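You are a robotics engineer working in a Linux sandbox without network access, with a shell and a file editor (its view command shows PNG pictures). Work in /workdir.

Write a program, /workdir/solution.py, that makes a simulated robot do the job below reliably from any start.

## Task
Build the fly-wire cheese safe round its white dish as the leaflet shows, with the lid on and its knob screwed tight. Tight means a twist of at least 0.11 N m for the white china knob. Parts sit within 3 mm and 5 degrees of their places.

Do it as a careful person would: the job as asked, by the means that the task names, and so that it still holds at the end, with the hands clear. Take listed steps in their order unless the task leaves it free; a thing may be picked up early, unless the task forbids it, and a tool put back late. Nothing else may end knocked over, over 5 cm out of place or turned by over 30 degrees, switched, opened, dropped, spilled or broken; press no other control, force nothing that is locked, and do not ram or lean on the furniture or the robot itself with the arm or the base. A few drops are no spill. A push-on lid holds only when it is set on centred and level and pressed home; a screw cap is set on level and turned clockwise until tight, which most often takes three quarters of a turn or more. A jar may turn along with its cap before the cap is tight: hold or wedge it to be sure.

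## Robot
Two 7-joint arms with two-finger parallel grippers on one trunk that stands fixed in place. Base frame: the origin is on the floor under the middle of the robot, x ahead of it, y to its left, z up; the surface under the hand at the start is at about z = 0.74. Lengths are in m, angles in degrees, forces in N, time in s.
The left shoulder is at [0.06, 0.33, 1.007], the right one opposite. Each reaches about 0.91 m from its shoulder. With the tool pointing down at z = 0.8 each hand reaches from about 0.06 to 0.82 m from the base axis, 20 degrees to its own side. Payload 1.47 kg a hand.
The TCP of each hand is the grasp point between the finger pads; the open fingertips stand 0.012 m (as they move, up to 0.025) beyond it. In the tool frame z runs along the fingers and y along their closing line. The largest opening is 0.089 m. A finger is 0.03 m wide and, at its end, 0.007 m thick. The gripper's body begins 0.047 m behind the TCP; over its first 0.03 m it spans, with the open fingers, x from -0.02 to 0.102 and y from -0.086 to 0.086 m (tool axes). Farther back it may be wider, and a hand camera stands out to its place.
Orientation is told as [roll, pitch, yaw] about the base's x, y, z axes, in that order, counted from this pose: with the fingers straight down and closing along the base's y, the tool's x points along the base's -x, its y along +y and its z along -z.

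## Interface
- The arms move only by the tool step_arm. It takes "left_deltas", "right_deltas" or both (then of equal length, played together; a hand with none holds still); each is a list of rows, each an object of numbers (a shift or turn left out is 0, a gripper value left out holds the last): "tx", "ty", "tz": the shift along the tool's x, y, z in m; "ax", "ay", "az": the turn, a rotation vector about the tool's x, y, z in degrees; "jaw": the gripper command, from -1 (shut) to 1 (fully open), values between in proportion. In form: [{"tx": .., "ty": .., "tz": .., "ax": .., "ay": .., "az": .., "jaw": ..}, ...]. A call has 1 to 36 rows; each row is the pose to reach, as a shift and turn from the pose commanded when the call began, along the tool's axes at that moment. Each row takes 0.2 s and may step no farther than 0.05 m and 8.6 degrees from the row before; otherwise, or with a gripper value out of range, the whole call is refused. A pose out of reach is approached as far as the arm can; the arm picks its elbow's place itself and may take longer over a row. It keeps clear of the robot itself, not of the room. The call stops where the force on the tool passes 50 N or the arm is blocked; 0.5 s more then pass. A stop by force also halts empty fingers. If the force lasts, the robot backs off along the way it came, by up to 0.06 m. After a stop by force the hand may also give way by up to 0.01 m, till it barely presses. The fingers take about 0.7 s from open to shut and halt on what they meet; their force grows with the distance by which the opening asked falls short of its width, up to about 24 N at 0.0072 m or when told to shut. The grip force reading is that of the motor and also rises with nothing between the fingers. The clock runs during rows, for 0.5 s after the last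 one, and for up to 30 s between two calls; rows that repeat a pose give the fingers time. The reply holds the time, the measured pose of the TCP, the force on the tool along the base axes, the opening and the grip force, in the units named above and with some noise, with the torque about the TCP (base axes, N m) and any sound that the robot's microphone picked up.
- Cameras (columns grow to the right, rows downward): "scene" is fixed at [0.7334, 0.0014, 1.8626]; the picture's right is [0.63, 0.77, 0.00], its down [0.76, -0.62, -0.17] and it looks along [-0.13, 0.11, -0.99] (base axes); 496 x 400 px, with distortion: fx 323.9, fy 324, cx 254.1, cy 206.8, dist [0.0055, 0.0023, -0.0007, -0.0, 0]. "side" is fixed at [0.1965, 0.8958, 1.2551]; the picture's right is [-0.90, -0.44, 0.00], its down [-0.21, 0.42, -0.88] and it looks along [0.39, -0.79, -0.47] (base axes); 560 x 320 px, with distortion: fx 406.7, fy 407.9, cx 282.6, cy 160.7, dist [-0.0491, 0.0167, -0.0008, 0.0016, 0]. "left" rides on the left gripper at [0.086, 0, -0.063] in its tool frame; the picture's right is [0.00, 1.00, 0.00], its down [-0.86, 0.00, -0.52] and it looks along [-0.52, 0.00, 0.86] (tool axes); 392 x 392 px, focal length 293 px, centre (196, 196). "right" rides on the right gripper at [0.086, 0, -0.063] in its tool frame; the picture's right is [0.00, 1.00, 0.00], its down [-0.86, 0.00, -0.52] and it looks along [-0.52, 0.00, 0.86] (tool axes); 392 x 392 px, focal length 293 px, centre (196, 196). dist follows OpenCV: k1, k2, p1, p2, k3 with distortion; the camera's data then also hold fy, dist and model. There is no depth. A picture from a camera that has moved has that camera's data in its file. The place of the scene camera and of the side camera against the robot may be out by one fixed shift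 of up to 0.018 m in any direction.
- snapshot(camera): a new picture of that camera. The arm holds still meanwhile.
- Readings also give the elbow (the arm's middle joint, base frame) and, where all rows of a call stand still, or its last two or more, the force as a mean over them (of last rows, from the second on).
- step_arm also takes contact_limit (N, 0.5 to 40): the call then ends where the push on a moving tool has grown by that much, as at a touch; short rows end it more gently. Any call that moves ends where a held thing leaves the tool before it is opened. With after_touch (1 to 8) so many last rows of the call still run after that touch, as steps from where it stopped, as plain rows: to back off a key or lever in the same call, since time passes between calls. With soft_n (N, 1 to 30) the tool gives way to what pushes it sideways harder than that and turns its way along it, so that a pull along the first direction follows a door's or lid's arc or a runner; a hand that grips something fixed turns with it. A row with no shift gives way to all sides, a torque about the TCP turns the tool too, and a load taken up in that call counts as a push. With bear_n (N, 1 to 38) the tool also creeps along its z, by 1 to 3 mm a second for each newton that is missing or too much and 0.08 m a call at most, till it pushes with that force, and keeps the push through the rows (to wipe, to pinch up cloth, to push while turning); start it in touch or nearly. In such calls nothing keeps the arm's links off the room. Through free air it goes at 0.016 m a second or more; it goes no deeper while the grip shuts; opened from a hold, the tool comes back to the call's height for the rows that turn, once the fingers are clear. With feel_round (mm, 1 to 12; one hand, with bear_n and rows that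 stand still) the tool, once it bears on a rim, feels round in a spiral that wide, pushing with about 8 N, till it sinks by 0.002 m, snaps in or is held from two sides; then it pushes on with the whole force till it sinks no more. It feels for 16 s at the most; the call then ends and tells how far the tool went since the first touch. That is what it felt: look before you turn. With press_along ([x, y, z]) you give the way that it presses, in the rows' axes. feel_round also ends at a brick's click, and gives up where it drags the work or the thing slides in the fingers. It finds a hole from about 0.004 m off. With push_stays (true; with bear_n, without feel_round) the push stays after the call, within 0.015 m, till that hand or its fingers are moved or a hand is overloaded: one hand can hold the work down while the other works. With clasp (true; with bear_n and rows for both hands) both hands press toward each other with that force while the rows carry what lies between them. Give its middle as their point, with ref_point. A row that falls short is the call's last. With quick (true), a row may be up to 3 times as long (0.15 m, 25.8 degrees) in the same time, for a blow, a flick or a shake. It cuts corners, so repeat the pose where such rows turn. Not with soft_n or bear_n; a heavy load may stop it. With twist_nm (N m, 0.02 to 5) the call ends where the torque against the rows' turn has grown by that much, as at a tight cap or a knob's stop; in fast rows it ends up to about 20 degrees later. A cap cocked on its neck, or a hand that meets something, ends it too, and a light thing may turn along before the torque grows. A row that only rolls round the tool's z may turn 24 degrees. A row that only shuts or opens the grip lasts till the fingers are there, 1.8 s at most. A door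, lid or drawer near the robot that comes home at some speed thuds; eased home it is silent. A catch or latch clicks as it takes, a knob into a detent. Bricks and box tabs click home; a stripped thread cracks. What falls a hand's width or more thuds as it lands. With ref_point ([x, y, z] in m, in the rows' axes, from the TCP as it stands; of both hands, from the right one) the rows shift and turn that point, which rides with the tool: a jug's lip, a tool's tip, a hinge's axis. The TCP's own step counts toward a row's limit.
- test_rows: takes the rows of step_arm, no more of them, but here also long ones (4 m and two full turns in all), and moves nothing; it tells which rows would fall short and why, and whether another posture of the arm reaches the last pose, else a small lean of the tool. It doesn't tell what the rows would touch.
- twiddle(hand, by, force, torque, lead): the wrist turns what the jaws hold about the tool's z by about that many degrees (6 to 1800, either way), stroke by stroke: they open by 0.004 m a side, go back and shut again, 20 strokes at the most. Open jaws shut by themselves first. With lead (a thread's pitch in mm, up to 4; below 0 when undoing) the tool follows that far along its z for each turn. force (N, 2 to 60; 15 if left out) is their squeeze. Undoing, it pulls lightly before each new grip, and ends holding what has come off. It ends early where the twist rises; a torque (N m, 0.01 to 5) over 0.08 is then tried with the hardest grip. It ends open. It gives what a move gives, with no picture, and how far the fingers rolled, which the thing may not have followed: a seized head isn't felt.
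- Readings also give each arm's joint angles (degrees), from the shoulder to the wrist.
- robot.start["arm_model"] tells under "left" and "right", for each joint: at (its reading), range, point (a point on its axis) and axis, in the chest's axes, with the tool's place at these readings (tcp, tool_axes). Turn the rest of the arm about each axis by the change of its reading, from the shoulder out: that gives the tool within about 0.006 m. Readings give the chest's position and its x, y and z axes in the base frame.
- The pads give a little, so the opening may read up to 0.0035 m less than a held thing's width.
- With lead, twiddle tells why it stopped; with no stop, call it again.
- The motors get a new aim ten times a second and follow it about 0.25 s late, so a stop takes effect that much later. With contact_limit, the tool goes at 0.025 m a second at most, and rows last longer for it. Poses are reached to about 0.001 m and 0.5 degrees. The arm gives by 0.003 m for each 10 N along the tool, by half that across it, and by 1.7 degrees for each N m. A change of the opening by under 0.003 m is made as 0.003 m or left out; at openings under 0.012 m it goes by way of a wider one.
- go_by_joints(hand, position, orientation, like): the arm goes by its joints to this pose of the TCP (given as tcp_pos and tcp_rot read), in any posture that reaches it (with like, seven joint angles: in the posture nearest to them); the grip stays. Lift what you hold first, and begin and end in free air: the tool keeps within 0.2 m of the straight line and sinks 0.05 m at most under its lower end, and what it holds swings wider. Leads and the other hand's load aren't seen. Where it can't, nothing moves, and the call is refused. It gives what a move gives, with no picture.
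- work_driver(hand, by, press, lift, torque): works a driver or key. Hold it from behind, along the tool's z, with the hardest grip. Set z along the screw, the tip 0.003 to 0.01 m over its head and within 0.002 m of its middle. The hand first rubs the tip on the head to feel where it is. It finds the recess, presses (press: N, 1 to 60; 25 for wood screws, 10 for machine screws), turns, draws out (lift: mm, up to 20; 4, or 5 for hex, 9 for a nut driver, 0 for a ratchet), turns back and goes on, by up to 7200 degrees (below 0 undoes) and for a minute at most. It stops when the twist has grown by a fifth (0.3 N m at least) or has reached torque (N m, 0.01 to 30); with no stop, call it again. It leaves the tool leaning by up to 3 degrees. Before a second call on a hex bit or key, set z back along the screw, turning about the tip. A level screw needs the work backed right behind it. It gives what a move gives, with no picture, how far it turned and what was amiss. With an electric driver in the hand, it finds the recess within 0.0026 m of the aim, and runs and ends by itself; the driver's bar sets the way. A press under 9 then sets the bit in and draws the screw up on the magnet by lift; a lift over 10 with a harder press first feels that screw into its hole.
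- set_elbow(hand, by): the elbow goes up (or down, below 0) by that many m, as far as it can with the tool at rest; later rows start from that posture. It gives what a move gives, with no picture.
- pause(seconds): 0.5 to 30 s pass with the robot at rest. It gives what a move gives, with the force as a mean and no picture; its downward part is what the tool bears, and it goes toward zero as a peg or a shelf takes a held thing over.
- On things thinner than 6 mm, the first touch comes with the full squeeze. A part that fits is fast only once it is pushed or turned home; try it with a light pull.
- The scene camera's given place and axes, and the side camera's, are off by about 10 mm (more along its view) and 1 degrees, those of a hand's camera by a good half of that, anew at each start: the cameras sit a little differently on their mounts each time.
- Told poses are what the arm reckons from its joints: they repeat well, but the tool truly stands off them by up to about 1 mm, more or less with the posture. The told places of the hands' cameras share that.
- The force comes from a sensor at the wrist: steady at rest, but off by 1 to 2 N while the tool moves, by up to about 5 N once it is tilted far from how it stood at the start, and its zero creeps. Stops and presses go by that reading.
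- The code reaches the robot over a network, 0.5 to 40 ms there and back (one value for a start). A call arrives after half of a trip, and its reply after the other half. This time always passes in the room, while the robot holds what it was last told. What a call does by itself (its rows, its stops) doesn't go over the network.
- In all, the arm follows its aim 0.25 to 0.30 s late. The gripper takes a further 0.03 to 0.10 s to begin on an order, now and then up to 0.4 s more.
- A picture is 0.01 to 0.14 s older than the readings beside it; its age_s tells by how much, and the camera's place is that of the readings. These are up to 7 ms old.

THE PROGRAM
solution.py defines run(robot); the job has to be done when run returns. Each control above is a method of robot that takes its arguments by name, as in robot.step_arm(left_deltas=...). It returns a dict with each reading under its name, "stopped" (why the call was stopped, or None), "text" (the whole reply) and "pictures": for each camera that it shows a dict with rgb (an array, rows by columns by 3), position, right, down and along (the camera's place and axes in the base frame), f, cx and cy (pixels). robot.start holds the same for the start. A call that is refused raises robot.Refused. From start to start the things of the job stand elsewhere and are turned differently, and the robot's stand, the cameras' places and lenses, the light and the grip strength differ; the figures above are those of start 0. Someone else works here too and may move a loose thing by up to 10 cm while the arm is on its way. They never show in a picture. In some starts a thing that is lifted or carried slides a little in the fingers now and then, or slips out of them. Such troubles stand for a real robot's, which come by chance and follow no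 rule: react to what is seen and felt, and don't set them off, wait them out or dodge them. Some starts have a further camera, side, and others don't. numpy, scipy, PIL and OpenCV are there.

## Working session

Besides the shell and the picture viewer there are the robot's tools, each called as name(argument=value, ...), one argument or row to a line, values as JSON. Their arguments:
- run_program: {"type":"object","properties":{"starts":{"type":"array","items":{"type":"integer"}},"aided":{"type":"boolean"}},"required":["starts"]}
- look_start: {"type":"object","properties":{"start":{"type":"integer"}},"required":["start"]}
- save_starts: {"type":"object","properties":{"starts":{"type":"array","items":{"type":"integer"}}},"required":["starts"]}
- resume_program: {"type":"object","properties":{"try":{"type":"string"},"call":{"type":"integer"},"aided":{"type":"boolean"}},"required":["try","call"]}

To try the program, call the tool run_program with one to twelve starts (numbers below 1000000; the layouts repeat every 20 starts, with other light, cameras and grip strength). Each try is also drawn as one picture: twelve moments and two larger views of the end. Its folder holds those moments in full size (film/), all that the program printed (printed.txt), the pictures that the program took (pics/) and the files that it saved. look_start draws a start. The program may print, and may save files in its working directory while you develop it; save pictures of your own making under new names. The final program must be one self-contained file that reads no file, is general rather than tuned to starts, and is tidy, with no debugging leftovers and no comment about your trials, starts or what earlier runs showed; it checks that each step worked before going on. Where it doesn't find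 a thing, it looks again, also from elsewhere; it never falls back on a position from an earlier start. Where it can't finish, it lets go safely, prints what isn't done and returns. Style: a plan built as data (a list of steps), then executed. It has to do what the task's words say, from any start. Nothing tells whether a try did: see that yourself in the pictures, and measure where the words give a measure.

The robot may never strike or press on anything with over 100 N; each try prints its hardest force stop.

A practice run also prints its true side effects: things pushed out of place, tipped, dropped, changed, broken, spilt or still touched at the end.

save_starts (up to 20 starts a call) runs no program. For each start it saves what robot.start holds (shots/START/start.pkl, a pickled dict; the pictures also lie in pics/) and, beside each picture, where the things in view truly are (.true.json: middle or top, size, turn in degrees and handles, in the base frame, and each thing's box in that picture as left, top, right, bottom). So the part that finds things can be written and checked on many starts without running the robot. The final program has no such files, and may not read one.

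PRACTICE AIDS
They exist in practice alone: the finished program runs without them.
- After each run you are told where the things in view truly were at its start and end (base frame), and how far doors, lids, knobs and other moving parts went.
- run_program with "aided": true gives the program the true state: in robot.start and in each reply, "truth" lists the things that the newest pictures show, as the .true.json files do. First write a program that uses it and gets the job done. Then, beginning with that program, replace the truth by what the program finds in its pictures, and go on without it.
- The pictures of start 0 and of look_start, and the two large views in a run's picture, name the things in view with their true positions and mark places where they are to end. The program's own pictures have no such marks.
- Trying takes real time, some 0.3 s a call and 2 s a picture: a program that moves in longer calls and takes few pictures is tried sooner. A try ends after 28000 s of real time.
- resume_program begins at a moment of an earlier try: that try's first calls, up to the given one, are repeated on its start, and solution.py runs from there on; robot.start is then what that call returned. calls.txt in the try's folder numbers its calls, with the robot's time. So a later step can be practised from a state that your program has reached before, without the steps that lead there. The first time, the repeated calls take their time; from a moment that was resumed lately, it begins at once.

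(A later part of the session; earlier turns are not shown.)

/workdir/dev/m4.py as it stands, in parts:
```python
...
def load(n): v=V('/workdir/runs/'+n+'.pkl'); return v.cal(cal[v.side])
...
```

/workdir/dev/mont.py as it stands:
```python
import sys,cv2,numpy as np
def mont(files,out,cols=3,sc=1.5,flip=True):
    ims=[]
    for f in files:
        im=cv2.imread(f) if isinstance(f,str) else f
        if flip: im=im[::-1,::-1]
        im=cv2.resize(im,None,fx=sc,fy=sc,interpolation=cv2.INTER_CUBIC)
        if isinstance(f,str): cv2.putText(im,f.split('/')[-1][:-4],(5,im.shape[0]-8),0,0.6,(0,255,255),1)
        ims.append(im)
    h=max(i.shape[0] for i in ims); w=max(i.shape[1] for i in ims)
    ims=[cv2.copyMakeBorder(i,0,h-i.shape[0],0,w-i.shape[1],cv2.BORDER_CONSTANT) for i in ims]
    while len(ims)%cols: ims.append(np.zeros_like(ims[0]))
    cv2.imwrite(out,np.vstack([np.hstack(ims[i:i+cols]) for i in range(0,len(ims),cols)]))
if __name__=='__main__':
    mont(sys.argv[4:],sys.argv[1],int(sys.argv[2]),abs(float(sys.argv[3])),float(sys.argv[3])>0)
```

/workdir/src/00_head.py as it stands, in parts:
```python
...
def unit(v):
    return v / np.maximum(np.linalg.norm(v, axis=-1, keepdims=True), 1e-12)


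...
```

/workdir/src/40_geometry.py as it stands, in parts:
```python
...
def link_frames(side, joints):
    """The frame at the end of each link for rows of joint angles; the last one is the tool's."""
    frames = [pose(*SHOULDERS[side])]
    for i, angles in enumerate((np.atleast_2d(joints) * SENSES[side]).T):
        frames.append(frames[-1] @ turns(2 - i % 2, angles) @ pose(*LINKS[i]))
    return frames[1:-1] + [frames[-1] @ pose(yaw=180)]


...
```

run_program(
  starts=[0,1,2,3,4,5,6,7,8,9],
  aided=true,
)

```text
start 0: the program ran to its end; ended at 67 s after 47 calls; force stops 0; side effects: none; picture: runs/014_start0/film.png
truly, at the start (base frame, m): oak safe base middle [0.566, 0.011, 0.751], turned 146.0 degrees; grooved corner post middle [0.468, 0.384, 0.811], turned -73.0 degrees; fly-wire panel middle [0.651, 0.235, 0.798], turned -68.0 degrees; grooved corner post middle [0.484, 0.333, 0.811], turned 17.0 degrees; fly-wire panel middle [0.694, 0.252, 0.798], turned -68.0 degrees; grooved corner post middle [0.499, 0.281, 0.811], turned -73.0 degrees; fly-wire panel middle [0.737, 0.269, 0.798], turned -68.0 degrees; grooved corner post middle [0.515, 0.229, 0.811], turned -163.0 degrees; fly-wire panel middle [0.779, 0.286, 0.798], turned -68.0 degrees; white cheese dish middle [0.663, 0.478, 0.754], turned 108.0 degrees; square top frame middle [0.519, -0.289, 0.747], turned -92.0 degrees; green safe lid middle [0.82, -0.231, 0.759], turned -172.0 degrees; white china knob middle [0.723, -0.352, 0.754], turned -78.0 degrees; post rack middle [0.491, 0.307, 0.751], turned -73.0 degrees; panel rack middle [0.715, 0.261, 0.75], turned -68.0 degrees; living room light switch middle [0.55, -0.487, 1.15], slid to -0.0 (shut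 0.0, open 0.003)
truly, at the end (base frame, m): oak safe base middle [0.566, 0.011, 0.751], turned 146.0 degrees; grooved corner post middle [0.468, 0.384, 0.811], turned -73.0 degrees; fly-wire panel middle [0.651, 0.235, 0.798], turned -68.0 degrees; grooved corner post middle [0.484, 0.333, 0.811], turned 17.0 degrees; fly-wire panel middle [0.694, 0.252, 0.798], turned -68.0 degrees; grooved corner post middle [0.499, 0.281, 0.811], turned -73.0 degrees; fly-wire panel middle [0.737, 0.269, 0.798], turned -68.0 degrees; grooved corner post middle [0.515, 0.229, 0.811], turned -163.0 degrees; fly-wire panel middle [0.779, 0.286, 0.798], turned -68.0 degrees; white cheese dish middle [0.663, 0.478, 0.754], turned 108.0 degrees; square top frame middle [0.519, -0.289, 0.747], turned -92.0 degrees; green safe lid middle [0.82, -0.231, 0.759], turned -172.0 degrees; white china knob middle [0.723, -0.352, 0.754], turned -78.0 degrees; living room light switch middle [0.55, -0.487, 1.15], slid to -0.0 (shut 0.0, open 0.003)
truly, parts that move: living room light switch slides from 0 (shut) to 3 (open) mm: -0 at the start, -0 to -0 on the way, -0 at the end
left [  0.5 -50.1  -0.2 120.2  -0.5  59.8 -89.5] 2.4
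right [ -46.9  -24.    19.3   81.4 -151.7  -74.5   68.5] 7.6
left 0 [  7.6 -28.    0.4 122.4  -6.   49.9  10.3] 11.3
left 1 [ 12.1   7.9   1.2  77.6  29.9  87.3 -76.3] 14.8
left 2 [ 29.7  19.9  -4.5  57.8 -28.9 113.7 106. ] 20.2
left 3 10 [ 54.1  20.5   0.5  96.9 -44.2  71.4 110.5] [ 0.50228482 -0.03837136  0.97195742] 24.1
left 4 0 [ 3.220e+01 -1.400e+00  0.000e+00  1.287e+02  1.000e-01  2.170e+01
  0.000e+00] [0.53130731 0.03287148 0.98259748] 29.2
left 5 10 [   7.5   20.3    3.1   97.1   43.    70.5 -109.8] [0.58307336 0.08977599 0.97195742] 34.3
right 0 [  7.8 -28.    0.3 122.3  -6.3  50.   10.8] 41.7
right 1 [ 12.6   7.7   0.5  77.9  30.   87.  -76.4] 45.2
right 2 [ 28.7  19.9  -3.   57.7 -29.5 113.9 106.3] 50.6
right 3 10 [ 55.4  22.5   0.3  93.9 -44.   71.5 109.3] [0.50080864 0.05840509 0.97195742] 54.7
right 4 0 [ 30.1   0.7   3.8 126.3   0.2  21.9   0. ] [ 0.53199053 -0.01191943  0.98259748] 59.7
right 5 10 [  10.2   22.6    2.5   94.    43.1   71.  -109.1] [ 0.58546808 -0.0672186   0.97195742] 64.8

start 1: the program ran to its end; ended at 72 s after 47 calls; force stops 0; side effects: none; picture: runs/014_start1/film.png
truly, at the start (base frame, m): oak safe base middle [0.662, -0.022, 0.751], turned -89.0 degrees; grooved corner post middle [0.463, 0.309, 0.811], turned -77.0 degrees; fly-wire panel middle [0.592, 0.176, 0.798], turned -83.0 degrees; grooved corner post middle [0.476, 0.256, 0.811], turned 13.0 degrees; fly-wire panel middle [0.638, 0.182, 0.798], turned -83.0 degrees; grooved corner post middle [0.488, 0.203, 0.811], turned -77.0 degrees; fly-wire panel middle [0.683, 0.187, 0.798], turned -83.0 degrees; grooved corner post middle [0.5, 0.151, 0.811], turned -167.0 degrees; fly-wire panel middle [0.729, 0.193, 0.798], turned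 -83.0 degrees; white cheese dish middle [0.66, 0.388, 0.754], turned 171.0 degrees; square top frame middle [0.502, -0.28, 0.747], turned -5.0 degrees; green safe lid middle [0.762, -0.354, 0.759], turned 156.0 degrees; white china knob middle [0.726, -0.194, 0.754], turned 59.0 degrees; post rack middle [0.482, 0.23, 0.751], turned -77.0 degrees; panel rack middle [0.661, 0.184, 0.75], turned -83.0 degrees
truly, at the end (base frame, m): oak safe base middle [0.662, -0.022, 0.751], turned -89.0 degrees; grooved corner post middle [0.463, 0.309, 0.811], turned -77.0 degrees; fly-wire panel middle [0.592, 0.176, 0.798], turned -83.0 degrees; grooved corner post middle [0.476, 0.256, 0.811], turned 13.0 degrees; fly-wire panel middle [0.638, 0.182, 0.798], turned -83.0 degrees; grooved corner post middle [0.488, 0.203, 0.811], turned -77.0 degrees; fly-wire panel middle [0.683, 0.187, 0.798], turned -83.0 degrees; grooved corner post middle [0.5, 0.151, 0.811], turned -167.0 degrees; fly-wire panel middle [0.729, 0.193, 0.798], turned -83.0 degrees; white cheese dish middle [0.66, 0.388, 0.754], turned 171.0 degrees; square top frame middle [0.502, -0.28, 0.747], turned -5.0 degrees; green safe lid middle [0.762, -0.354, 0.759], turned 156.0 degrees; white china knob middle [0.726, -0.194, 0.754], turned 59.0 degrees; living room light switch middle [0.55, -0.537, 1.15], slid to -0.0 (shut 0.0, open 0.003)
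truly, parts that move: living room light switch slides from 0 (shut) to 3 (open) mm: -0 at the start, -0 to -0 on the way, -0 at the end
left [ -45.3  -23.5   19.    80.8 -153.   -74.4   69.4] 5.5
right [ -47.1  -23.8   19.6   81.  -152.   -74.7   68.9] 11.0
left 0 [ 8.100e+00 -2.790e+01 -1.000e-01  1.222e+02 -6.000e+00  5.000e+01
  1.040e+01] 15.7
left 1 [ 12.2   7.8   0.9  77.9  30.2  87.  -76.6] 19.1
left 2 [ 29.6  20.1  -4.4  57.5 -29.1 114.  105.8] 24.5
left 3 10 [ 50.1  40.5  -0.6  67.  -42.3  76.2 101.2] [ 0.5999686  -0.07347098  0.97195742] 29.9
left 4 0 [ 29.5  16.5   0.9 105.8  -0.4  26.6   0.2] [ 0.62659647 -0.00129893  0.98259748] 34.9
left 5 10 [   9.3   40.7    2.8   66.6   40.8   76.1 -100.6] [0.6764339  0.05730207 0.97195742] 39.8
right 0 [  8.4 -27.9  -0.2 122.2  -6.7  50.1  10.7] 47.3
right 1 [ 12.7   7.7   0.4  77.8  30.   87.1 -76.3] 50.8
right 2 [ 30.2  20.1  -5.2  57.6 -28.8 113.8 105.8] 56.2
right 3 10 [ 47.4  35.6  -0.7  74.5 -42.4  74.8 103.1] [0.60295769 0.03287405 0.97195742] 60.1
right 4 0 [ 24.3  12.7   2.9 111.4  -1.2  24.7   0.8] [ 0.62548958 -0.04067975  0.98259748] 65.0
right 5 10 [   6.4   35.6    1.3   74.7   42.3   74.5 -103.2] [ 0.67195668 -0.10198763  0.97195742] 70.0

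start 2: the program ran to its end; ended at 68 s after 47 calls; force stops 0; side effects: none; picture: runs/014_start2/film.png
truly, at the start (base frame, m): oak safe base middle [0.533, -0.03, 0.751], turned -89.0 degrees; grooved corner post middle [0.392, 0.151, 0.811], turned -103.0 degrees; fly-wire panel middle [0.523, 0.198, 0.798], turned -83.0 degrees; grooved corner post middle [0.38, 0.099, 0.811], turned -13.0 degrees; fly-wire panel middle [0.568, 0.204, 0.798], turned -83.0 degrees; grooved corner post middle [0.367, 0.046, 0.811], turned -103.0 degrees; fly-wire panel middle [0.614, 0.209, 0.798], turned -83.0 degrees; grooved corner post middle [0.355, -0.006, 0.811], turned 167.0 degrees; fly-wire panel middle [0.66, 0.214, 0.798], turned -83.0 degrees; white cheese dish middle [0.46, 0.401, 0.754], turned 97.0 degrees; square top frame middle [0.467, -0.23, 0.747], turned -88.0 degrees; green safe lid middle [0.672, -0.344, 0.759], turned 173.0 degrees; white china knob middle [0.426, -0.435, 0.754], turned -61.0 degrees; post rack middle [0.374, 0.073, 0.751], turned -103.0 degrees; panel rack middle [0.591, 0.206, 0.75], turned -83.0 degrees
truly, at the end (base frame, m): oak safe base middle [0.533, -0.03, 0.751], turned -89.0 degrees; grooved corner post middle [0.392, 0.151, 0.811], turned -103.0 degrees; fly-wire panel middle [0.523, 0.198, 0.798], turned -83.0 degrees; grooved corner post middle [0.38, 0.099, 0.811], turned -13.0 degrees; fly-wire panel middle [0.568, 0.204, 0.798], turned -83.0 degrees; grooved corner post middle [0.367, 0.046, 0.811], turned -103.0 degrees; fly-wire panel middle [0.614, 0.209, 0.798], turned -83.0 degrees; grooved corner post middle [0.355, -0.006, 0.811], turned 167.0 degrees; fly-wire panel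 middle [0.66, 0.214, 0.798], turned -83.0 degrees; white cheese dish middle [0.46, 0.401, 0.754], turned 97.0 degrees; square top frame middle [0.467, -0.23, 0.747], turned -88.0 degrees; green safe lid middle [0.672, -0.344, 0.759], turned 173.0 degrees; white china knob middle [0.426, -0.435, 0.754], turned -61.0 degrees; living room light switch middle [0.45, -0.587, 1.15], slid to -0.0 (shut 0.0, open 0.003)
truly, parts that move: living room light switch slides from 0 (shut) to 3 (open) mm: -0 at the start, -0 to -0 on the way, -0 at the end
left [ -48.1  -24.    19.8   81.2 -151.1  -74.9   68.1] 5.7
right [  0.7 -50.1  -0.3 120.1  -0.6  59.8 -89.4] 8.1
left 0 [ 8.400e+00 -2.790e+01 -1.000e-01  1.223e+02 -6.800e+00  5.000e+01
  1.100e+01] 13.1
left 1 [ 12.7   7.7   0.3  77.9  30.3  87.  -76.5] 16.6
left 2 [ 29.9  19.9  -4.8  57.8 -28.9 113.8 105.9] 22.0
left 3 10 [ 58.9  19.7   0.9  98.  -44.5  71.2 110.7] [ 0.46518928 -0.07357594  0.97195742] 26.0
left 4 0 [ 3.360e+01 -2.100e+00  3.700e+00  1.296e+02 -1.000e-01  2.140e+01
  1.000e-01] [ 0.50036548 -0.00516188  0.98259748] 31.2
left 5 10 [  13.6   19.7    1.5   97.9   43.8   70.9 -110.6] [0.55693595 0.04696899 0.97195742] 36.3
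right 0 [  7.4 -27.9   0.5 122.3  -5.6  50.   10.1] 42.3
right 1 [ 12.9   7.5   0.2  78.2  30.1  86.8 -76.4] 45.8
right 2 [ 29.9  20.   -4.7  57.8 -29.2 113.6 105.8] 51.2
right 3 10 [ 55.   13.8   1.1 105.8 -44.4  70.5 112.9] [0.46915051 0.01919755 0.97195742] 55.3
right 4 0 [ 33.   -8.4  -0.5 136.4  -0.2  21.    0.4] [ 0.49836704 -0.05196594  0.98259748] 60.5
right 5 10 [   8.6   13.9    0.   105.7   44.3   70.5 -113.2] [ 0.55028797 -0.10872917  0.97195742] 65.7

start 3: the program ran to its end; ended at 67 s after 47 calls; force stops 0; side effects: none; picture: runs/014_start3/film.png
truly, at the start (base frame, m): oak safe base middle [0.499, -0.056, 0.751], turned -102.0 degrees; grooved corner post middle [0.449, 0.254, 0.811], turned -87.0 degrees; fly-wire panel middle [0.649, 0.222, 0.798], turned -114.0 degrees; grooved corner post middle [0.451, 0.2, 0.811], turned 3.0 degrees; fly-wire panel middle [0.691, 0.203, 0.798], turned -114.0 degrees; grooved corner post middle [0.454, 0.146, 0.811], turned -87.0 degrees; fly-wire panel middle [0.733, 0.185, 0.798], turned -114.0 degrees; grooved corner post middle [0.457, 0.092, 0.811], turned -177.0 degrees; fly-wire panel middle [0.775, 0.166, 0.798], turned -114.0 degrees; white cheese dish middle [0.502, 0.393, 0.754], turned -31.0 degrees; square top frame middle [0.52, -0.262, 0.747], turned -90.0 degrees; green safe lid middle [0.723, -0.242, 0.759], turned 163.0 degrees; white china knob middle [0.553, -0.441, 0.754], turned -10.0 degrees; post rack middle [0.453, 0.173, 0.751], turned -87.0 degrees; panel rack middle [0.712, 0.194, 0.75], turned -114.0 degrees
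truly, at the end (base frame, m): oak safe base middle [0.499, -0.056, 0.751], turned -102.0 degrees; grooved corner post middle [0.449, 0.254, 0.811], turned -87.0 degrees; fly-wire panel middle [0.649, 0.222, 0.798], turned -114.0 degrees; grooved corner post middle [0.451, 0.2, 0.811], turned 3.0 degrees; fly-wire panel middle [0.691, 0.203, 0.798], turned -114.0 degrees; grooved corner post middle [0.454, 0.146, 0.811], turned -87.0 degrees; fly-wire panel middle [0.733, 0.185, 0.798], turned -114.0 degrees; grooved corner post middle [0.457, 0.092, 0.811], turned -177.0 degrees; fly-wire panel middle [0.775, 0.166, 0.798], turned -114.0 degrees; white cheese dish middle [0.502, 0.393, 0.754], turned -31.0 degrees; square top frame middle [0.52, -0.262, 0.747], turned -90.0 degrees; green safe lid middle [0.723, -0.242, 0.759], turned 163.0 degrees; white china knob middle [0.553, -0.441, 0.754], turned -10.0 degrees
left [  0.7 -49.9  -0.3 120.   -0.7  59.9 -89.5] 2.4
right [ -45.8  -23.5   19.1   80.9 -152.5  -74.6   69.1] 7.6
left 0 [  7.6 -27.9   0.4 122.3  -6.   50.   10.4] 11.2
left 1 [ 12.7   7.8   0.5  77.7  30.   87.1 -76.4] 14.7
left 2 [ 30.1  19.9  -5.2  57.8 -28.7 113.7 106. ] 20.0
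left 3 10 [ 63.2  18.1   1.  100.  -44.2  71.1 111.2] [ 0.42828133 -0.09467848  0.97195742] 23.9
left 4 0 [ 40.3  -3.8   1.  131.5   0.2  21.2  -0.3] [ 0.46820097 -0.02891931  0.98259748] 29.0
left 5 10 [ 1.880e+01  1.810e+01 -1.000e-01  1.001e+02  4.400e+01  7.100e+01
 -1.108e+02] [0.5283116  0.01908652 0.97195742] 34.0
right 0 [ 7.900e+00 -2.800e+01  1.000e-01  1.224e+02 -6.000e+00  4.980e+01
  1.020e+01] 41.4
right 1 [ 12.4   7.7   0.7  78.   30.2  87.  -76.5] 44.8
right 2 [ 29.7  20.   -4.5  57.7 -29.1 113.8 106. ] 50.1
right 3 10 [ 55.    7.    2.8 114.4 -44.3  70.6 115.8] [ 0.43550828 -0.00634159  0.97195742] 54.3
right 4 0 [ 32.5 -16.9  -0.6 144.6  -0.5  21.1   0.4] [ 0.46420896 -0.07771468  0.98259748] 59.7
right 5 10 [   7.1    7.    -0.9  114.3   44.1   70.6 -115.5] [ 0.51571766 -0.13485224  0.97195742] 64.8

start 4: the program ran to its end; ended at 72 s after 47 calls; force stops 0; side effects: none; picture: runs/014_start4/film.png
truly, at the start (base frame, m): oak safe base middle [0.402, -0.175, 0.751], turned -123.0 degrees; grooved corner post middle [0.355, 0.19, 0.811], turned -123.0 degrees; fly-wire panel middle [0.436, 0.045, 0.798], turned -88.0 degrees; grooved corner post middle [0.326, 0.144, 0.811], turned -33.0 degrees; fly-wire panel middle [0.482, 0.046, 0.798], turned -88.0 degrees; grooved corner post middle [0.297, 0.099, 0.811], turned -123.0 degrees; fly-wire panel middle [0.528, 0.048, 0.798], turned -88.0 degrees; grooved corner post middle [0.268, 0.053, 0.811], turned 147.0 degrees; fly-wire panel middle [0.574, 0.049, 0.798], turned -88.0 degrees; white cheese dish middle [0.61, 0.248, 0.754], turned -180.0 degrees; square top frame middle [0.343, -0.432, 0.747], turned -120.0 degrees; green safe lid middle [0.625, -0.457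, 0.759], turned -91.0 degrees; white china knob middle [0.568, -0.229, 0.754], turned 96.0 degrees; post rack middle [0.312, 0.122, 0.751], turned -123.0 degrees; cheese safe leaflet middle [0.736, -0.122, 0.873], turned -96.0 degrees; panel rack middle [0.505, 0.047, 0.75], turned -88.0 degrees
truly, at the end (base frame, m): oak safe base middle [0.402, -0.175, 0.751], turned -123.0 degrees; grooved corner post middle [0.355, 0.19, 0.811], turned -123.0 degrees; fly-wire panel middle [0.436, 0.045, 0.798], turned -88.0 degrees; grooved corner post middle [0.326, 0.144, 0.811], turned -33.0 degrees; fly-wire panel middle [0.482, 0.046, 0.798], turned -88.0 degrees; grooved corner post middle [0.297, 0.099, 0.811], turned -123.0 degrees; fly-wire panel middle [0.528, 0.048, 0.798], turned -88.0 degrees; grooved corner post middle [0.268, 0.053, 0.811], turned 147.0 degrees; fly-wire panel middle [0.574, 0.049, 0.798], turned -88.0 degrees; white cheese dish middle [0.61, 0.248, 0.754], turned -180.0 degrees; square top frame middle [0.343, -0.432, 0.747], turned -120.0 degrees; green safe lid middle [0.625, -0.457, 0.759], turned -91.0 degrees; white china knob middle [0.568, -0.229, 0.754], turned 96.0 degrees; living room light switch middle [0.35, -0.687, 1.15], slid to -0.0 (shut 0.0, open 0.003)
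truly, parts that move: living room light switch slides from 0 (shut) to 3 (open) mm: -0 at the start, -0 to -0 on the way, -0 at the end
left [ -45.6  -23.5   19.    80.9 -152.7  -74.5   69.4] 4.8
right [  0.8 -50.1  -0.4 120.1  -0.4  60.  -89.7] 7.6
left 0 [  8.1 -27.8   0.  122.1  -6.2  50.2  10.6] 12.7
left 1 [ 11.8   7.7   1.4  78.   30.1  86.9 -76.3] 16.2
left 2 [ 28.6  20.3  -2.9  57.  -29.4 114.4 106.1] 21.6
left 3 10 [ 77.   22.7   0.9  93.7 -44.3  72.  109.5] [ 0.32382591 -0.19464605  0.97195742] 25.8
left 4 0 [ 52.3   0.7   3.6 126.5  -0.3  21.5   0.4] [ 0.37900323 -0.14104278  0.98259748] 31.0
left 5 10 [  32.4   22.4    2.2   94.2   43.1   70.8 -108.9] [ 0.44925659 -0.10970092  0.97195742] 36.1
right 0 [  7.6 -27.9   0.4 122.3  -6.1  49.9  10.4] 42.4
right 1 [ 12.1   7.5   1.1  78.2  30.1  86.7 -76.6] 45.9
right 2 [ 28.6  20.   -3.   57.6 -29.4 114.  106.2] 51.3
right 3 10 [ 58.3 -16.    1.9 138.4 -40.3  75.  122.5] [ 0.34562297 -0.11739109  0.97195742] 56.1
right 4 -10 [ 23.9 -34.9   0.5 152.2   0.4  41.5  -0.3] [ 0.40184336 -0.17507099  0.98620057] 61.5
right 5 10 [ -12.   -15.9    0.2  138.3   40.8   75.7 -123.4] [ 0.40815702 -0.25536944  0.97195742] 67.1

start 5: the program ran to its end; ended at 67 s after 47 calls; force stops 0; side effects: none; picture: runs/014_start5/film.png
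truly, at the start (base frame, m): oak safe base middle [0.509, -0.039, 0.751], turned 85.0 degrees; grooved corner post middle [0.487, 0.285, 0.811], turned -69.0 degrees; fly-wire panel middle [0.661, 0.207, 0.798], turned -102.0 degrees; grooved corner post middle [0.506, 0.235, 0.811], turned 21.0 degrees; fly-wire panel middle [0.706, 0.198, 0.798], turned -102.0 degrees; grooved corner post middle [0.526, 0.184, 0.811], turned -69.0 degrees; fly-wire panel middle [0.751, 0.188, 0.798], turned -102.0 degrees; grooved corner post middle [0.545, 0.134, 0.811], turned -159.0 degrees; fly-wire panel middle [0.796, 0.179, 0.798], turned -102.0 degrees; white cheese dish middle [0.725, 0.373, 0.754], turned -88.0 degrees; square top frame middle [0.58, -0.345, 0.747], turned -108.0 degrees; green safe lid middle [0.727, -0.104, 0.759], turned 4.0 degrees; white china knob middle [0.778, -0.313, 0.754], turned -104.0 degrees; post rack middle [0.516, 0.209, 0.751], turned -69.0 degrees
truly, at the end (base frame, m): oak safe base middle [0.509, -0.039, 0.751], turned 85.0 degrees; grooved corner post middle [0.487, 0.285, 0.811], turned -69.0 degrees; fly-wire panel middle [0.661, 0.207, 0.798], turned -102.0 degrees; grooved corner post middle [0.506, 0.235, 0.811], turned 21.0 degrees; fly-wire panel middle [0.706, 0.198, 0.798], turned -102.0 degrees; grooved corner post middle [0.526, 0.184, 0.811], turned -69.0 degrees; fly-wire panel middle [0.751, 0.188, 0.798], turned -102.0 degrees; grooved corner post middle [0.545, 0.134, 0.811], turned -159.0 degrees; fly-wire panel middle [0.796, 0.179, 0.798], turned -102.0 degrees; white cheese dish middle [0.725, 0.373, 0.754], turned -88.0 degrees; square top frame middle [0.58, -0.345, 0.747], turned -108.0 degrees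; green safe lid middle [0.727, -0.104, 0.759], turned 4.0 degrees; white china knob middle [0.778, -0.313, 0.754], turned -104.0 degrees
left [  0.8 -49.9  -0.3 120.   -0.7  60.  -89.5] 2.4
right [ -45.7  -23.6   19.    81.  -152.5  -74.5   69.3] 7.6
left 0 [  7.7 -28.    0.2 122.6  -5.9  49.5  10.1] 11.3
left 1 [ 11.9   7.6   1.1  78.2  30.3  86.9 -76.6] 14.8
left 2 [ 28.7  19.9  -3.1  57.8 -29.4 113.8 106.2] 20.1
left 3 10 [ 61.2  17.4   1.2 100.9 -44.4  71.1 111.7] [ 0.43960973 -0.08001398  0.97195742] 24.2
left 4 0 [ 3.920e+01 -4.600e+00  1.000e-01  1.324e+02  7.000e-01  2.100e+01
 -7.000e-01] [ 0.47731551 -0.01296085  0.98259748] 29.6
left 5 10 [  13.5   17.2    3.7  101.5   43.2   69.8 -110.9] [0.53579275 0.03702173 0.97195742] 34.7
right 0 [ 8.000e+00 -2.790e+01  1.000e-01  1.222e+02 -6.100e+00  5.000e+01
  1.030e+01] 41.7
right 1 [ 12.7   7.7   0.5  78.   30.2  86.9 -76.5] 45.3
right 2 [ 29.   19.9  -3.4  57.7 -29.4 113.8 106.4] 50.6
right 3 10 [ 56.5   9.7   1.3 111.1 -44.5  70.3 114.6] [0.44467047 0.00956817 0.97195742] 54.8
right 4 0 [ 34.  -13.3  -1.  141.1  -0.7  21.2   0.8] [ 0.47458442 -0.06130498  0.98259748] 60.0
right 5 10 [   7.7    9.6    0.5  111.2   44.2   70.1 -114.5] [ 0.52706026 -0.1175556   0.97195742] 65.2

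start 6: the program ran to its end; ended at 62 s after 47 calls; force stops 0; side effects: none; picture: runs/014_start6/film.png
truly, at the start (base frame, m): oak safe base middle [0.572, -0.037, 0.751], turned -89.0 degrees; grooved corner post middle [0.46, 0.259, 0.811], turned -90.0 degrees; fly-wire panel middle [0.592, 0.153, 0.798], turned -58.0 degrees; grooved corner post middle [0.46, 0.205, 0.811], turned 0.0 degrees; fly-wire panel middle [0.632, 0.177, 0.798], turned -58.0 degrees; grooved corner post middle [0.46, 0.151, 0.811], turned -90.0 degrees; fly-wire panel middle [0.671, 0.201, 0.798], turned -58.0 degrees; grooved corner post middle [0.46, 0.097, 0.811], turned -180.0 degrees; fly-wire panel middle [0.71, 0.225, 0.798], turned -58.0 degrees; white cheese dish middle [0.478, 0.383, 0.754], turned -115.0 degrees; square top frame middle [0.503, -0.477, 0.747], turned -174.0 degrees; green safe lid middle [0.487, -0.268, 0.759], turned -62.0 degrees; white china knob middle [0.694, -0.433, 0.754], turned 119.0 degrees; post rack middle [0.46, 0.178, 0.751], turned -90.0 degrees; panel rack middle [0.651, 0.189, 0.75], turned -58.0 degrees
truly, at the end (base frame, m): oak safe base middle [0.572, -0.037, 0.751], turned -89.0 degrees; grooved corner post middle [0.46, 0.259, 0.811], turned -90.0 degrees; fly-wire panel middle [0.592, 0.153, 0.798], turned -58.0 degrees; grooved corner post middle [0.46, 0.205, 0.811], turned 0.0 degrees; fly-wire panel middle [0.632, 0.177, 0.798], turned -58.0 degrees; grooved corner post middle [0.46, 0.151, 0.811], turned -90.0 degrees; fly-wire panel middle [0.671, 0.201, 0.798], turned -58.0 degrees; grooved corner post middle [0.46, 0.097, 0.811], turned -180.0 degrees; fly-wire panel middle [0.71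, 0.225, 0.798], turned -58.0 degrees; white cheese dish middle [0.478, 0.383, 0.754], turned -115.0 degrees; square top frame middle [0.503, -0.477, 0.747], turned -174.0 degrees; green safe lid middle [0.487, -0.268, 0.759], turned -62.0 degrees; white china knob middle [0.694, -0.433, 0.754], turned 119.0 degrees
left [  0.7 -49.9  -0.4 119.9  -0.4  60.  -89.6] 2.0
right [  0.9 -49.9  -0.4 119.9  -0.7  60.1 -89.5] 3.9
left 0 [  7.3 -28.    0.7 122.5  -6.1  49.7  10.4] 7.6
left 1 [ 12.4   7.9   0.7  77.7  30.4  87.1 -76.6] 11.1
left 2 [ 29.1  20.   -3.6  57.6 -29.4 114.  106.3] 16.5
left 3 10 [ 56.5  26.2   0.4  88.6 -44.   72.4 108. ] [ 0.50546569 -0.08250101  0.97195742] 20.5
left 4 0 [ 30.8   4.3   4.8 122.1  -1.4  22.3   1.2] [ 0.5386672  -0.01310715  0.98259748] 25.5
left 5 10 [  12.7   26.1    2.3   88.9   42.9   71.8 -107.5] [0.59372075 0.04062322 0.97195742] 30.6
right 0 [  7.3 -27.8   0.6 122.1  -5.7  50.2  10.2] 36.7
right 1 [ 12.6   7.6   0.5  78.1  30.3  86.9 -76.7] 40.2
right 2 [ 29.4  19.9  -4.1  57.7 -29.  113.8 105.9] 45.6
right 3 10 [ 52.   19.1   0.2  98.7 -44.1  71.1 110.7] [0.51045151 0.01504746 0.97195742] 49.6
right 4 0 [ 2.810e+01 -2.900e+00  1.700e+00  1.304e+02  1.000e-01  2.150e+01
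 -1.000e-01] [ 0.53640488 -0.05736987  0.98259748] 54.7
right 5 10 [   5.7   19.1    1.9   98.8   43.5   70.8 -110.5] [ 0.58569342 -0.11643328  0.97195742] 59.8

start 7: the program ran to its end; ended at 67 s after 47 calls; force stops 0; side effects: none; picture: runs/014_start7/film.png
truly, at the start (base frame, m): oak safe base middle [0.682, -0.052, 0.751], turned -92.0 degrees; grooved corner post middle [0.503, 0.18, 0.811], turned -96.0 degrees; fly-wire panel middle [0.583, 0.174, 0.798], turned -96.0 degrees; grooved corner post middle [0.497, 0.126, 0.811], turned -6.0 degrees; fly-wire panel middle [0.629, 0.169, 0.798], turned -96.0 degrees; grooved corner post middle [0.492, 0.072, 0.811], turned -96.0 degrees; fly-wire panel middle [0.675, 0.164, 0.798], turned -96.0 degrees; grooved corner post middle [0.486, 0.019, 0.811], turned 174.0 degrees; fly-wire panel middle [0.721, 0.159, 0.798], turned -96.0 degrees; white cheese dish middle [0.768, 0.368, 0.754], turned -4.0 degrees; square top frame middle [0.533, -0.421, 0.747], turned 72.0 degrees; green safe lid middle [0.778, -0.285, 0.759], turned -115.0 degrees; white china knob middle [0.693, -0.466, 0.754], turned -178.0 degrees; post rack middle [0.494, 0.099, 0.751], turned -96.0 degrees
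truly, at the end (base frame, m): oak safe base middle [0.682, -0.052, 0.751], turned -92.0 degrees; grooved corner post middle [0.503, 0.18, 0.811], turned -96.0 degrees; fly-wire panel middle [0.583, 0.174, 0.798], turned -96.0 degrees; grooved corner post middle [0.497, 0.126, 0.811], turned -6.0 degrees; fly-wire panel middle [0.629, 0.169, 0.798], turned -96.0 degrees; grooved corner post middle [0.492, 0.072, 0.811], turned -96.0 degrees; fly-wire panel middle [0.675, 0.164, 0.798], turned -96.0 degrees; grooved corner post middle [0.486, 0.019, 0.811], turned 174.0 degrees; fly-wire panel middle [0.721, 0.159, 0.798], turned -96.0 degrees; white cheese dish middle [0.768, 0.368, 0.754], turned -4.0 degrees; square top frame middle [0.533, -0.421, 0.747], turned 72.0 degrees; green safe lid middle [0.778, -0.285, 0.759], turned -115.0 degrees; white china knob middle [0.693, -0.466, 0.754], turned -178.0 degrees; living room light switch middle [0.55, -0.587, 1.15], slid to -0.0 (shut 0.0, open 0.003)
truly, parts that move: living room light switch slides from 0 (shut) to 3 (open) mm: -0 at the start, -0 to -0 on the way, -0 at the end
left [ -45.8  -23.4   19.3   80.6 -152.8  -74.7   69.3] 3.9
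right [ 5.000e-01 -5.000e+01 -1.000e-01  1.201e+02 -5.000e-01  5.970e+01
 -8.950e+01] 6.3
left 0 [  8.6 -28.1  -0.4 122.5  -6.7  49.8  11. ] 11.3
left 1 [ 12.    7.7   1.1  78.   30.2  86.9 -76.6] 14.7
left 2 [ 29.   19.7  -3.5  58.  -29.3 113.7 106.3] 20.1
left 3 10 [ 51.   50.8  -1.2  50.2 -41.   80.9  95.9] [ 0.61886884 -0.10211599  0.97195742] 23.8
left 4 0 [31.6 22.4 -0.1 97.5  0.5 28.9 -0.4] [ 0.64705293 -0.03053733  0.98259748] 28.6
left 5 10 [ 11.8  50.6   2.1  50.4  40.   80.5 -95.9] [0.69814734 0.026971   0.97195742] 33.4
right 0 [  7.1 -28.    0.8 122.4  -5.7  49.8  10.3] 39.9
right 1 [ 11.9   7.9   1.3  77.6  30.   87.3 -76.3] 43.4
right 2 [ 28.2  20.2  -2.3  57.2 -29.7 114.4 106.2] 48.7
right 3 10 [ 44.3  36.7  -0.7  72.8 -42.5  75.1 102.9] [0.62592415 0.00590211 0.97195742] 54.2
right 4 0 [ 23.5  13.6   0.7 110.1  -0.5  25.2   0.4] [ 0.64455804 -0.06873451  0.98259748] 59.1
right 5 10 [   4.4   37.    -0.2   72.3   43.    75.7 -103. ] [ 0.68773783 -0.13240045  0.97195742] 64.2

start 8: the program ran to its end; ended at 72 s after 47 calls; force stops 0; side effects: none; picture: runs/014_start8/film.png
truly, at the start (base frame, m): oak safe base middle [0.496, -0.124, 0.751], turned 12.0 degrees; grooved corner post middle [0.517, 0.172, 0.811], turned -118.0 degrees; fly-wire panel middle [0.644, 0.097, 0.798], turned -57.0 degrees; grooved corner post middle [0.491, 0.124, 0.811], turned -28.0 degrees; fly-wire panel middle [0.683, 0.122, 0.798], turned -57.0 degrees; grooved corner post middle [0.466, 0.077, 0.811], turned -118.0 degrees; fly-wire panel middle [0.722, 0.146, 0.798], turned -57.0 degrees; grooved corner post middle [0.441, 0.029, 0.811], turned 152.0 degrees; fly-wire panel middle [0.76, 0.171, 0.798], turned -57.0 degrees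; white cheese dish middle [0.595, 0.329, 0.754], turned 173.0 degrees; square top frame middle [0.568, -0.421, 0.747], turned -95.0 degrees; green safe lid middle [0.712, -0.222, 0.759], turned -14.0 degrees; white china knob middle [0.851, -0.311, 0.754], turned -85.0 degrees; post rack middle [0.479, 0.101, 0.751], turned -118.0 degrees
truly, at the end (base frame, m): oak safe base middle [0.496, -0.124, 0.751], turned 12.0 degrees; grooved corner post middle [0.517, 0.172, 0.811], turned -118.0 degrees; fly-wire panel middle [0.644, 0.097, 0.798], turned -57.0 degrees; grooved corner post middle [0.491, 0.124, 0.811], turned -28.0 degrees; fly-wire panel middle [0.683, 0.122, 0.798], turned -57.0 degrees; grooved corner post middle [0.466, 0.077, 0.811], turned -118.0 degrees; fly-wire panel middle [0.722, 0.146, 0.798], turned -57.0 degrees; grooved corner post middle [0.441, 0.029, 0.811], turned 152.0 degrees; fly-wire panel middle [0.76, 0.171, 0.798], turned -57.0 degrees; white cheese dish middle [0.595, 0.329, 0.754], turned 173.0 degrees; square top frame middle [0.568, -0.421, 0.747], turned -95.0 degrees; green safe lid middle [0.712, -0.222, 0.759], turned -14.0 degrees; white china knob middle [0.851, -0.311, 0.754], turned -85.0 degrees; living room light switch middle [0.55, -0.637, 1.15], slid to -0.0 (shut 0.0, open 0.003)
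truly, parts that move: living room light switch slides from 0 (shut) to 3 (open) mm: -0 at the start, -0 to -0 on the way, -0 at the end
left [  0.8 -49.9  -0.4 119.9  -0.5  60.3 -89.5] 1.9
right [ -47.   -23.8   19.4   81.1 -151.7  -74.6   68.3] 7.4
left 0 [  7.3 -28.    0.7 122.3  -5.9  50.1  10.5] 11.2
left 1 [ 13.    7.7   0.   77.9  30.4  87.1 -76.6] 14.6
left 2 [ 28.9  19.9  -3.5  57.7 -29.2 113.9 105.9] 20.0
left 3 10 [ 66.9  26.    0.5  89.1 -44.1  72.1 107.8] [ 0.42227324 -0.15658098  0.97195742] 23.9
left 4 0 [ 42.    4.2   4.2 122.2  -1.2  22.4   1. ] [ 0.4675928  -0.09442002  0.98259748] 29.0
left 5 10 [  23.1   26.2    2.5   88.8   42.5   71.7 -107. ] [ 0.53153533 -0.05165087  0.97195742] 34.0
right 0 [  7.7 -28.1   0.4 122.5  -6.4  49.7  10.8] 41.7
right 1 [ 11.7   7.8   1.6  77.8  29.9  87.1 -76.2] 45.2
right 2 [ 29.4  20.   -4.   57.7 -29.3 113.8 106.1] 50.6
right 3 10 [ 43.5   1.1   9.5 121.3 -44.   70.8 117.9] [ 0.43871629 -0.06729258  0.97195742] 55.1
right 4 0 [ 24.8 -24.4   0.4 150.8   0.2  22.6   0. ] [ 0.45891904 -0.1415199   0.98259748] 60.3
right 5 10 [   3.7    1.2   -6.   121.1   43.6   70.8 -117.3] [ 0.50343104 -0.20426167  0.97195742] 65.5

start 9: the program ran to its end; ended at 68 s after 47 calls; force stops 0; side effects: none; picture: runs/014_start9/film.png
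truly, at the start (base frame, m): oak safe base middle [0.673, -0.086, 0.751], turned -84.0 degrees; grooved corner post middle [0.472, 0.229, 0.811], turned -89.0 degrees; fly-wire panel middle [0.61, 0.147, 0.798], turned -96.0 degrees; grooved corner post middle [0.473, 0.175, 0.811], turned 1.0 degrees; fly-wire panel middle [0.655, 0.142, 0.798], turned -96.0 degrees; grooved corner post middle [0.474, 0.121, 0.811], turned -89.0 degrees; fly-wire panel middle [0.701, 0.137, 0.798], turned -96.0 degrees; grooved corner post middle [0.474, 0.067, 0.811], turned -179.0 degrees; fly-wire panel middle [0.747, 0.132, 0.798], turned -96.0 degrees; white cheese dish middle [0.73, 0.331, 0.754], turned -12.0 degrees; square top frame middle [0.54, -0.296, 0.747], turned -94.0 degrees; green safe lid middle [0.737, -0.313, 0.759], turned -95.0 degrees; white china knob middle [0.712, -0.44, 0.754], turned 32.0 degrees; post rack middle [0.473, 0.148, 0.751], turned -89.0 degrees; panel rack middle [0.678, 0.139, 0.75], turned -96.0 degrees
truly, at the end (base frame, m): oak safe base middle [0.673, -0.086, 0.751], turned -84.0 degrees; grooved corner post middle [0.472, 0.229, 0.811], turned -89.0 degrees; fly-wire panel middle [0.61, 0.147, 0.798], turned -96.0 degrees; grooved corner post middle [0.473, 0.175, 0.811], turned 1.0 degrees; fly-wire panel middle [0.655, 0.142, 0.798], turned -96.0 degrees; grooved corner post middle [0.474, 0.121, 0.811], turned -89.0 degrees; fly-wire panel middle [0.701, 0.137, 0.798], turned -96.0 degrees; grooved corner post middle [0.474, 0.067, 0.811], turned -179.0 degrees; fly-wire panel middle [0.747, 0.132, 0.798], turned -96.0 degrees; white cheese dish middle [0.73, 0.331, 0.754], turned -12.0 degrees; square top frame middle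 [0.54, -0.296, 0.747], turned -94.0 degrees; green safe lid middle [0.737, -0.313, 0.759], turned -95.0 degrees; white china knob middle [0.712, -0.44, 0.754], turned 32.0 degrees; living room light switch middle [0.55, -0.637, 1.15], slid to -0.0 (shut 0.0, open 0.003)
truly, parts that move: living room light switch slides from 0 (shut) to 3 (open) mm: -0 at the start, -0 to -0 on the way, -0 at the end
left [ -48.   -23.8   20.    81.  -151.4  -74.9   68.1] 5.7
right [  0.8 -49.8  -0.3 119.7  -0.6  60.3 -89.5] 8.0
left 0 [  9.3 -28.   -0.8 122.3  -7.2  50.   11.5] 13.1
left 1 [ 12.6   7.6   0.6  78.1  30.   86.9 -76.3] 16.5
left 2 [ 29.7  20.2  -4.6  57.3 -28.9 114.  106. ] 21.9
left 3 10 [ 52.2  55.9   1.9  41.3 -43.1  84.3  94.2] [ 0.60765555 -0.13319385  0.97195742] 25.8
left 4 0 [34.  24.6  0.3 94.1 -0.4 30.2  0.5] [ 0.63906489 -0.06297062  0.98259748] 30.5
left 5 10 [ 15.4  54.7   0.3  43.5  41.4  82.7 -94.3] [ 0.69272113 -0.00784482  0.97195742] 35.2
right 0 [  7.2 -27.9   0.7 122.3  -5.7  49.8  10.1] 41.7
right 1 [ 12.5   7.9   0.6  77.6  30.3  87.2 -76.7] 45.2
right 2 [ 29.5  20.1  -4.1  57.5 -29.3 114.  106.2] 50.5
right 3 10 [ 4.200e+01  3.200e+01 -1.000e-01  8.000e+01 -4.300e+01  7.370e+01
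  1.051e+02] [ 0.61937426 -0.02582163  0.97195742] 55.9
right 4 0 [ 20.7   9.7   1.1 115.1  -0.6  24.    0.7] [ 0.6348961  -0.10116697  0.98259748] 61.1
right 5 10 [   0.4   32.1    1.4   80.    42.5   73.5 -104.6] [ 0.67539779 -0.16656926  0.97195742] 66.0
```

```bash
cd /workdir; cat > dev/t.py <<'EOF'
from lib import *
for s in range(10):
    r=pickle.load(open(f'/workdir/runs/014_start{s}/start.pkl','rb'))
    for side in('left','right'): print(s,side,r[side+'_tcp_pos'],r[side+'_tcp_rot'],r[side+'_joint angles'])
EOF
cd dev; python3 t.py; head -c 1500 ../runs/014_start1/calls.txt; ls ../runs/014_start1
```

```text
0 left [0.466, 0.2612, 0.9912] [0.0, -0.1, 0.0] [85.5, -32.7, -63.6, 123.9, -30.3, 74.3, -145.0]
0 right [0.4492, -0.111, 0.9837] [0.0, 0.0, 0.0] [27.9, -4.9, 1.4, 119.7, 0.1, 65.3, -150.7]
1 left [0.4653, 0.2802, 1.03] [0.0, 0.0, 0.0] [33.1, -15.0, -23.3, 120.8, -6.1, 73.1, -167.6]
1 right [0.3827, -0.0843, 1.0602] [0.0, -0.1, 0.0] [45.4, -14.5, -7.1, 116.6, -1.9, 77.7, -141.0]
2 left [0.4271, 0.1786, 1.056] [0.0, 0.0, 0.1] [39.2, -16.5, -14.5, 118.7, -4.2, 77.4, -153.7]
2 right [0.434, -0.1605, 0.9967] [0.0, 0.0, 0.0] [83.2, -21.3, -52.0, 124.5, -17.8, 69.9, -140.6]
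3 left [0.4093, 0.2159, 1.0619] [0.0, -0.1, 0.1] [83.7, -37.8, -47.9, 121.3, -27.2, 86.5, -135.7]
3 right [0.4497, -0.1096, 1.0172] [0.1, 0.0, -0.4] [29.9, -5.8, -0.4, 115.0, 0.0, 70.7, -150.1]
4 left [0.3746, 0.1147, 1.0677] [0.0, 0.0, 0.1] [60.7, -20.7, -21.8, 119.4, -7.7, 80.0, -138.4]
4 right [0.5313, -0.2996, 1.0275] [0.0, -0.1, 0.0] [-80.3, 29.7, 100.1, 106.9, -29.7, 80.2, -153.2]
5 left [0.3995, 0.2327, 1.0707] [-0.1, -0.2, 0.0] [82.9, -42.1, -46.2, 121.8, -29.0, 90.0, -135.0]
5 right [0.4526, -0.0959, 1.0074] [0.0, 0.0, 0.0] [30.5, -3.7, 0.3, 114.4, 0.0, 69.3, -149.2]
6 left [0.4062, 0.222, 1.0906] [0.0, 0.0, 0.1] [52.6, -25.7, -27.2, 118.2, -11.5, 85.1, -151.2]
6 right [0.3648, -0.1425, 1.0853] [0.0, 0.0, 0.0] [59.4, -25.5, -21.6, 120.1, -9.2, 83.9, -139.3]
7 left [0.3466, 0.6095, 1.0291] [0.0, -0.1, 0.1] [-53.3, -15.3, 8.1, 122.4, 2.3, 72.7, 133.8]
7 right [0.4297, -0.1713, 1.021] [0.0, 0.0, 0.0] [82.4, -24.7, -50.3, 122.5, -19.5, 74.8, -139.8]
8 left [0.3547, 0.1673, 1.0918] [0.0, -0.1, 0.0] [58.7, -30.0, -21.8, 122.0, -10.8, 86.2, -139.7]
8 right [0.4429, -0.1339, 1.0182] [0.0, 0.0, 0.0] [54.1, -10.2, -25.0, 118.3, -4.5, 70.9, -149.0]
9 left [0.4333, 0.1639, 1.0113] [0.0, -0.1, 0.0] [39.3, -13.6, -13.9, 123.5, -3.5, 69.7, -153.0]
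9 right [0.4326, -0.1648, 1.0457] [0.0, -0.1, 0.0] [85.3, -24.5, -51.0, 117.9, -19.3, 78.6, -139.1]
1 5.5 s go_by_joints
2 11.0 s go_by_joints
3 11.0 s snapshot
4 14.6 s go_by_joints
5 15.7 s pause
6 15.7 s snapshot
7 18.1 s go_by_joints
8 19.1 s pause
9 19.2 s snapshot
10 23.5 s go_by_joints
11 24.5 s pause
12 24.5 s snapshot
13 26.8 s go_by_joints
14 28.9 s step_arm
15 29.9 s pause
16 30.0 s snapshot
17 32.7 s go_by_joints
18 33.8 s step_arm
19 34.9 s pause
20 34.9 s snapshot
21 37.6 s go_by_joints
22 38.8 s step_arm
23 39.8 s pause
24 39.8 s snapshot
25 42.3 s go_by_joints
26 46.3 s go_by_joints
27 47.3 s pause
28 47.3 s snapshot
29 49.8 s go_by_joints
30 50.8 s pause
31 50.8 s snapshot
32 55.1 s go_by_joints
33 56.2 s pause
34 56.2 s snapshot
35 57.7 s go_by_joints
36 59.0 s step_arm
37 60.1 s pause
38 60.1 s snapshot
39 62.9 s go_by_joints
40 64.0 s step_arm
41 65.0 s pause
42 65.1 s snapshot
43 67.8 s go_by_joints
44 69.0 s step_arm
45 70.0 s pause
46 70.0 s snapshot
47 72.4 s go_by_joints
calls.txt
film
film.png
left0.pkl
left1.pkl
left2.pkl
left3.pkl
left4.pkl
left5.pkl
pics
printed.txt
right0.pkl
right1.pkl
right2.pkl
right3.pkl
right4.pkl
right5.pkl
scene.pkl
solution.py
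start.pkl
```

```bash
cd /workdir; cat > dev/t.py <<'EOF'
from lib import *
flip={(0,'right'),(1,'left'),(1,'right'),(2,'left'),(3,'right'),(4,'left'),(5,'right'),(7,'left'),(8,'right'),(9,'left')}
Q=np.array([0,-50,0,120,0,60,-90.]); F=np.array([-46.5,-23.7,19.3,81,-152,-74.5,68.8])
def info(side,a,b):
    q=a+np.linspace(0,1,50)[:,None]*(b-a); fr=link_frames(side,q); p=fr[-1][:,:3,3]; u=unit(p[-1]-p[0]); d=p-p[0]; dev=np.linalg.norm(d-(d@u)[:,None]*u,axis=1).max()
    return f'dev {dev:.3f} sink {min(p[0,2],p[-1,2])-p[:,2].min():.3f} len {np.linalg.norm(p[-1]-p[0]):.3f}'
for s in range(10):
    r=pickle.load(open(f'/workdir/runs/014_start{s}/start.pkl','rb'))
    for side in('left','right'):
        a=np.array(r[side+'_joint angles']); print(s,side,(s,side) in flip,info(side,a,Q),'|',info(side,a,F), np.abs(a-Q).max())
print(r['arm_model']['right'])
EOF
cd dev; python3 t.py
```

```text
0 left False dev 0.038 sink 0.000 len 0.347 | dev 0.209 sink 0.000 len 0.347 85.5
0 right True dev 0.051 sink 0.000 len 0.409 | dev 0.267 sink 0.000 len 0.409 60.69999999999999
1 left True dev 0.030 sink 0.000 len 0.306 | dev 0.227 sink 0.000 len 0.306 77.6
1 right True dev 0.045 sink 0.000 len 0.362 | dev 0.270 sink 0.000 len 0.362 51.0
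2 left True dev 0.033 sink 0.000 len 0.310 | dev 0.229 sink 0.000 len 0.310 63.69999999999999
2 right False dev 0.047 sink 0.000 len 0.371 | dev 0.220 sink 0.000 len 0.371 83.2
3 left False dev 0.020 sink 0.000 len 0.287 | dev 0.183 sink 0.000 len 0.287 83.7
3 right True dev 0.045 sink 0.000 len 0.381 | dev 0.269 sink 0.000 len 0.382 60.099999999999994
4 left True dev 0.041 sink 0.000 len 0.336 | dev 0.252 sink 0.000 len 0.337 60.7
4 right False dev 0.027 sink 0.045 len 0.325 | dev 0.291 sink 0.000 len 0.326 100.1
5 left False dev 0.014 sink 0.000 len 0.272 | dev 0.175 sink 0.000 len 0.272 82.9
5 right True dev 0.048 sink 0.000 len 0.398 | dev 0.274 sink 0.000 len 0.398 59.19999999999999
6 left False dev 0.024 sink 0.000 len 0.258 | dev 0.196 sink 0.000 len 0.259 61.19999999999999
6 right False dev 0.035 sink 0.000 len 0.307 | dev 0.242 sink 0.000 len 0.307 59.4
7 left True dev 0.058 sink 0.000 len 0.411 | dev 0.317 sink 0.000 len 0.411 223.8
7 right False dev 0.040 sink 0.000 len 0.344 | dev 0.208 sink 0.000 len 0.344 82.4
8 left False dev 0.031 sink 0.000 len 0.289 | dev 0.231 sink 0.000 len 0.289 58.7
8 right True dev 0.045 sink 0.000 len 0.366 | dev 0.249 sink 0.000 len 0.366 59.0
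9 left True dev 0.041 sink 0.000 len 0.357 | dev 0.235 sink 0.000 len 0.357 63.0
9 right False dev 0.037 sink 0.000 len 0.326 | dev 0.214 sink 0.000 len 0.326 85.3
{'at': [85.26, -24.52, -50.98, 117.94, -19.26, 78.63, -139.12], 'range': [[-175.0, 175.0], [-116.0, 118.0], [-175.0, 175.0], [-3.0, 181.0], [-175.0, 175.0], [-95.0, 178.0], [-175.0, 175.0]], 'point': [[0.06, -0.33, 0.0], [0.06, -0.33, 0.0], [0.0499, -0.4512, 0.2666], [0.0931, -0.4246, 0.2803], [0.3747, -0.2148, 0.2851], [0.3747, -0.2148, 0.2851], [0.4324, -0.1651, 0.1882]], 'axis': [[0.0, 0.0, 1.0], [-0.9966, 0.0827, 0.0], [-0.0343, -0.4135, 0.9098], [-0.569, 0.7565, 0.3224], [0.7419, 0.6413, -0.1956], [-0.6541, 0.7564, -0.0012], [0.002, 0.0002, -1.0]], 'slides': [False, False, False, False, False, False, False], 'tcp': [0.4327, -0.1651, 0.0384], 'tool_axes': [[-1.0, 0.0004, -0.002], [0.0004, 1.0, 0.0002], [0.002, 0.0002, -1.0]]}
```

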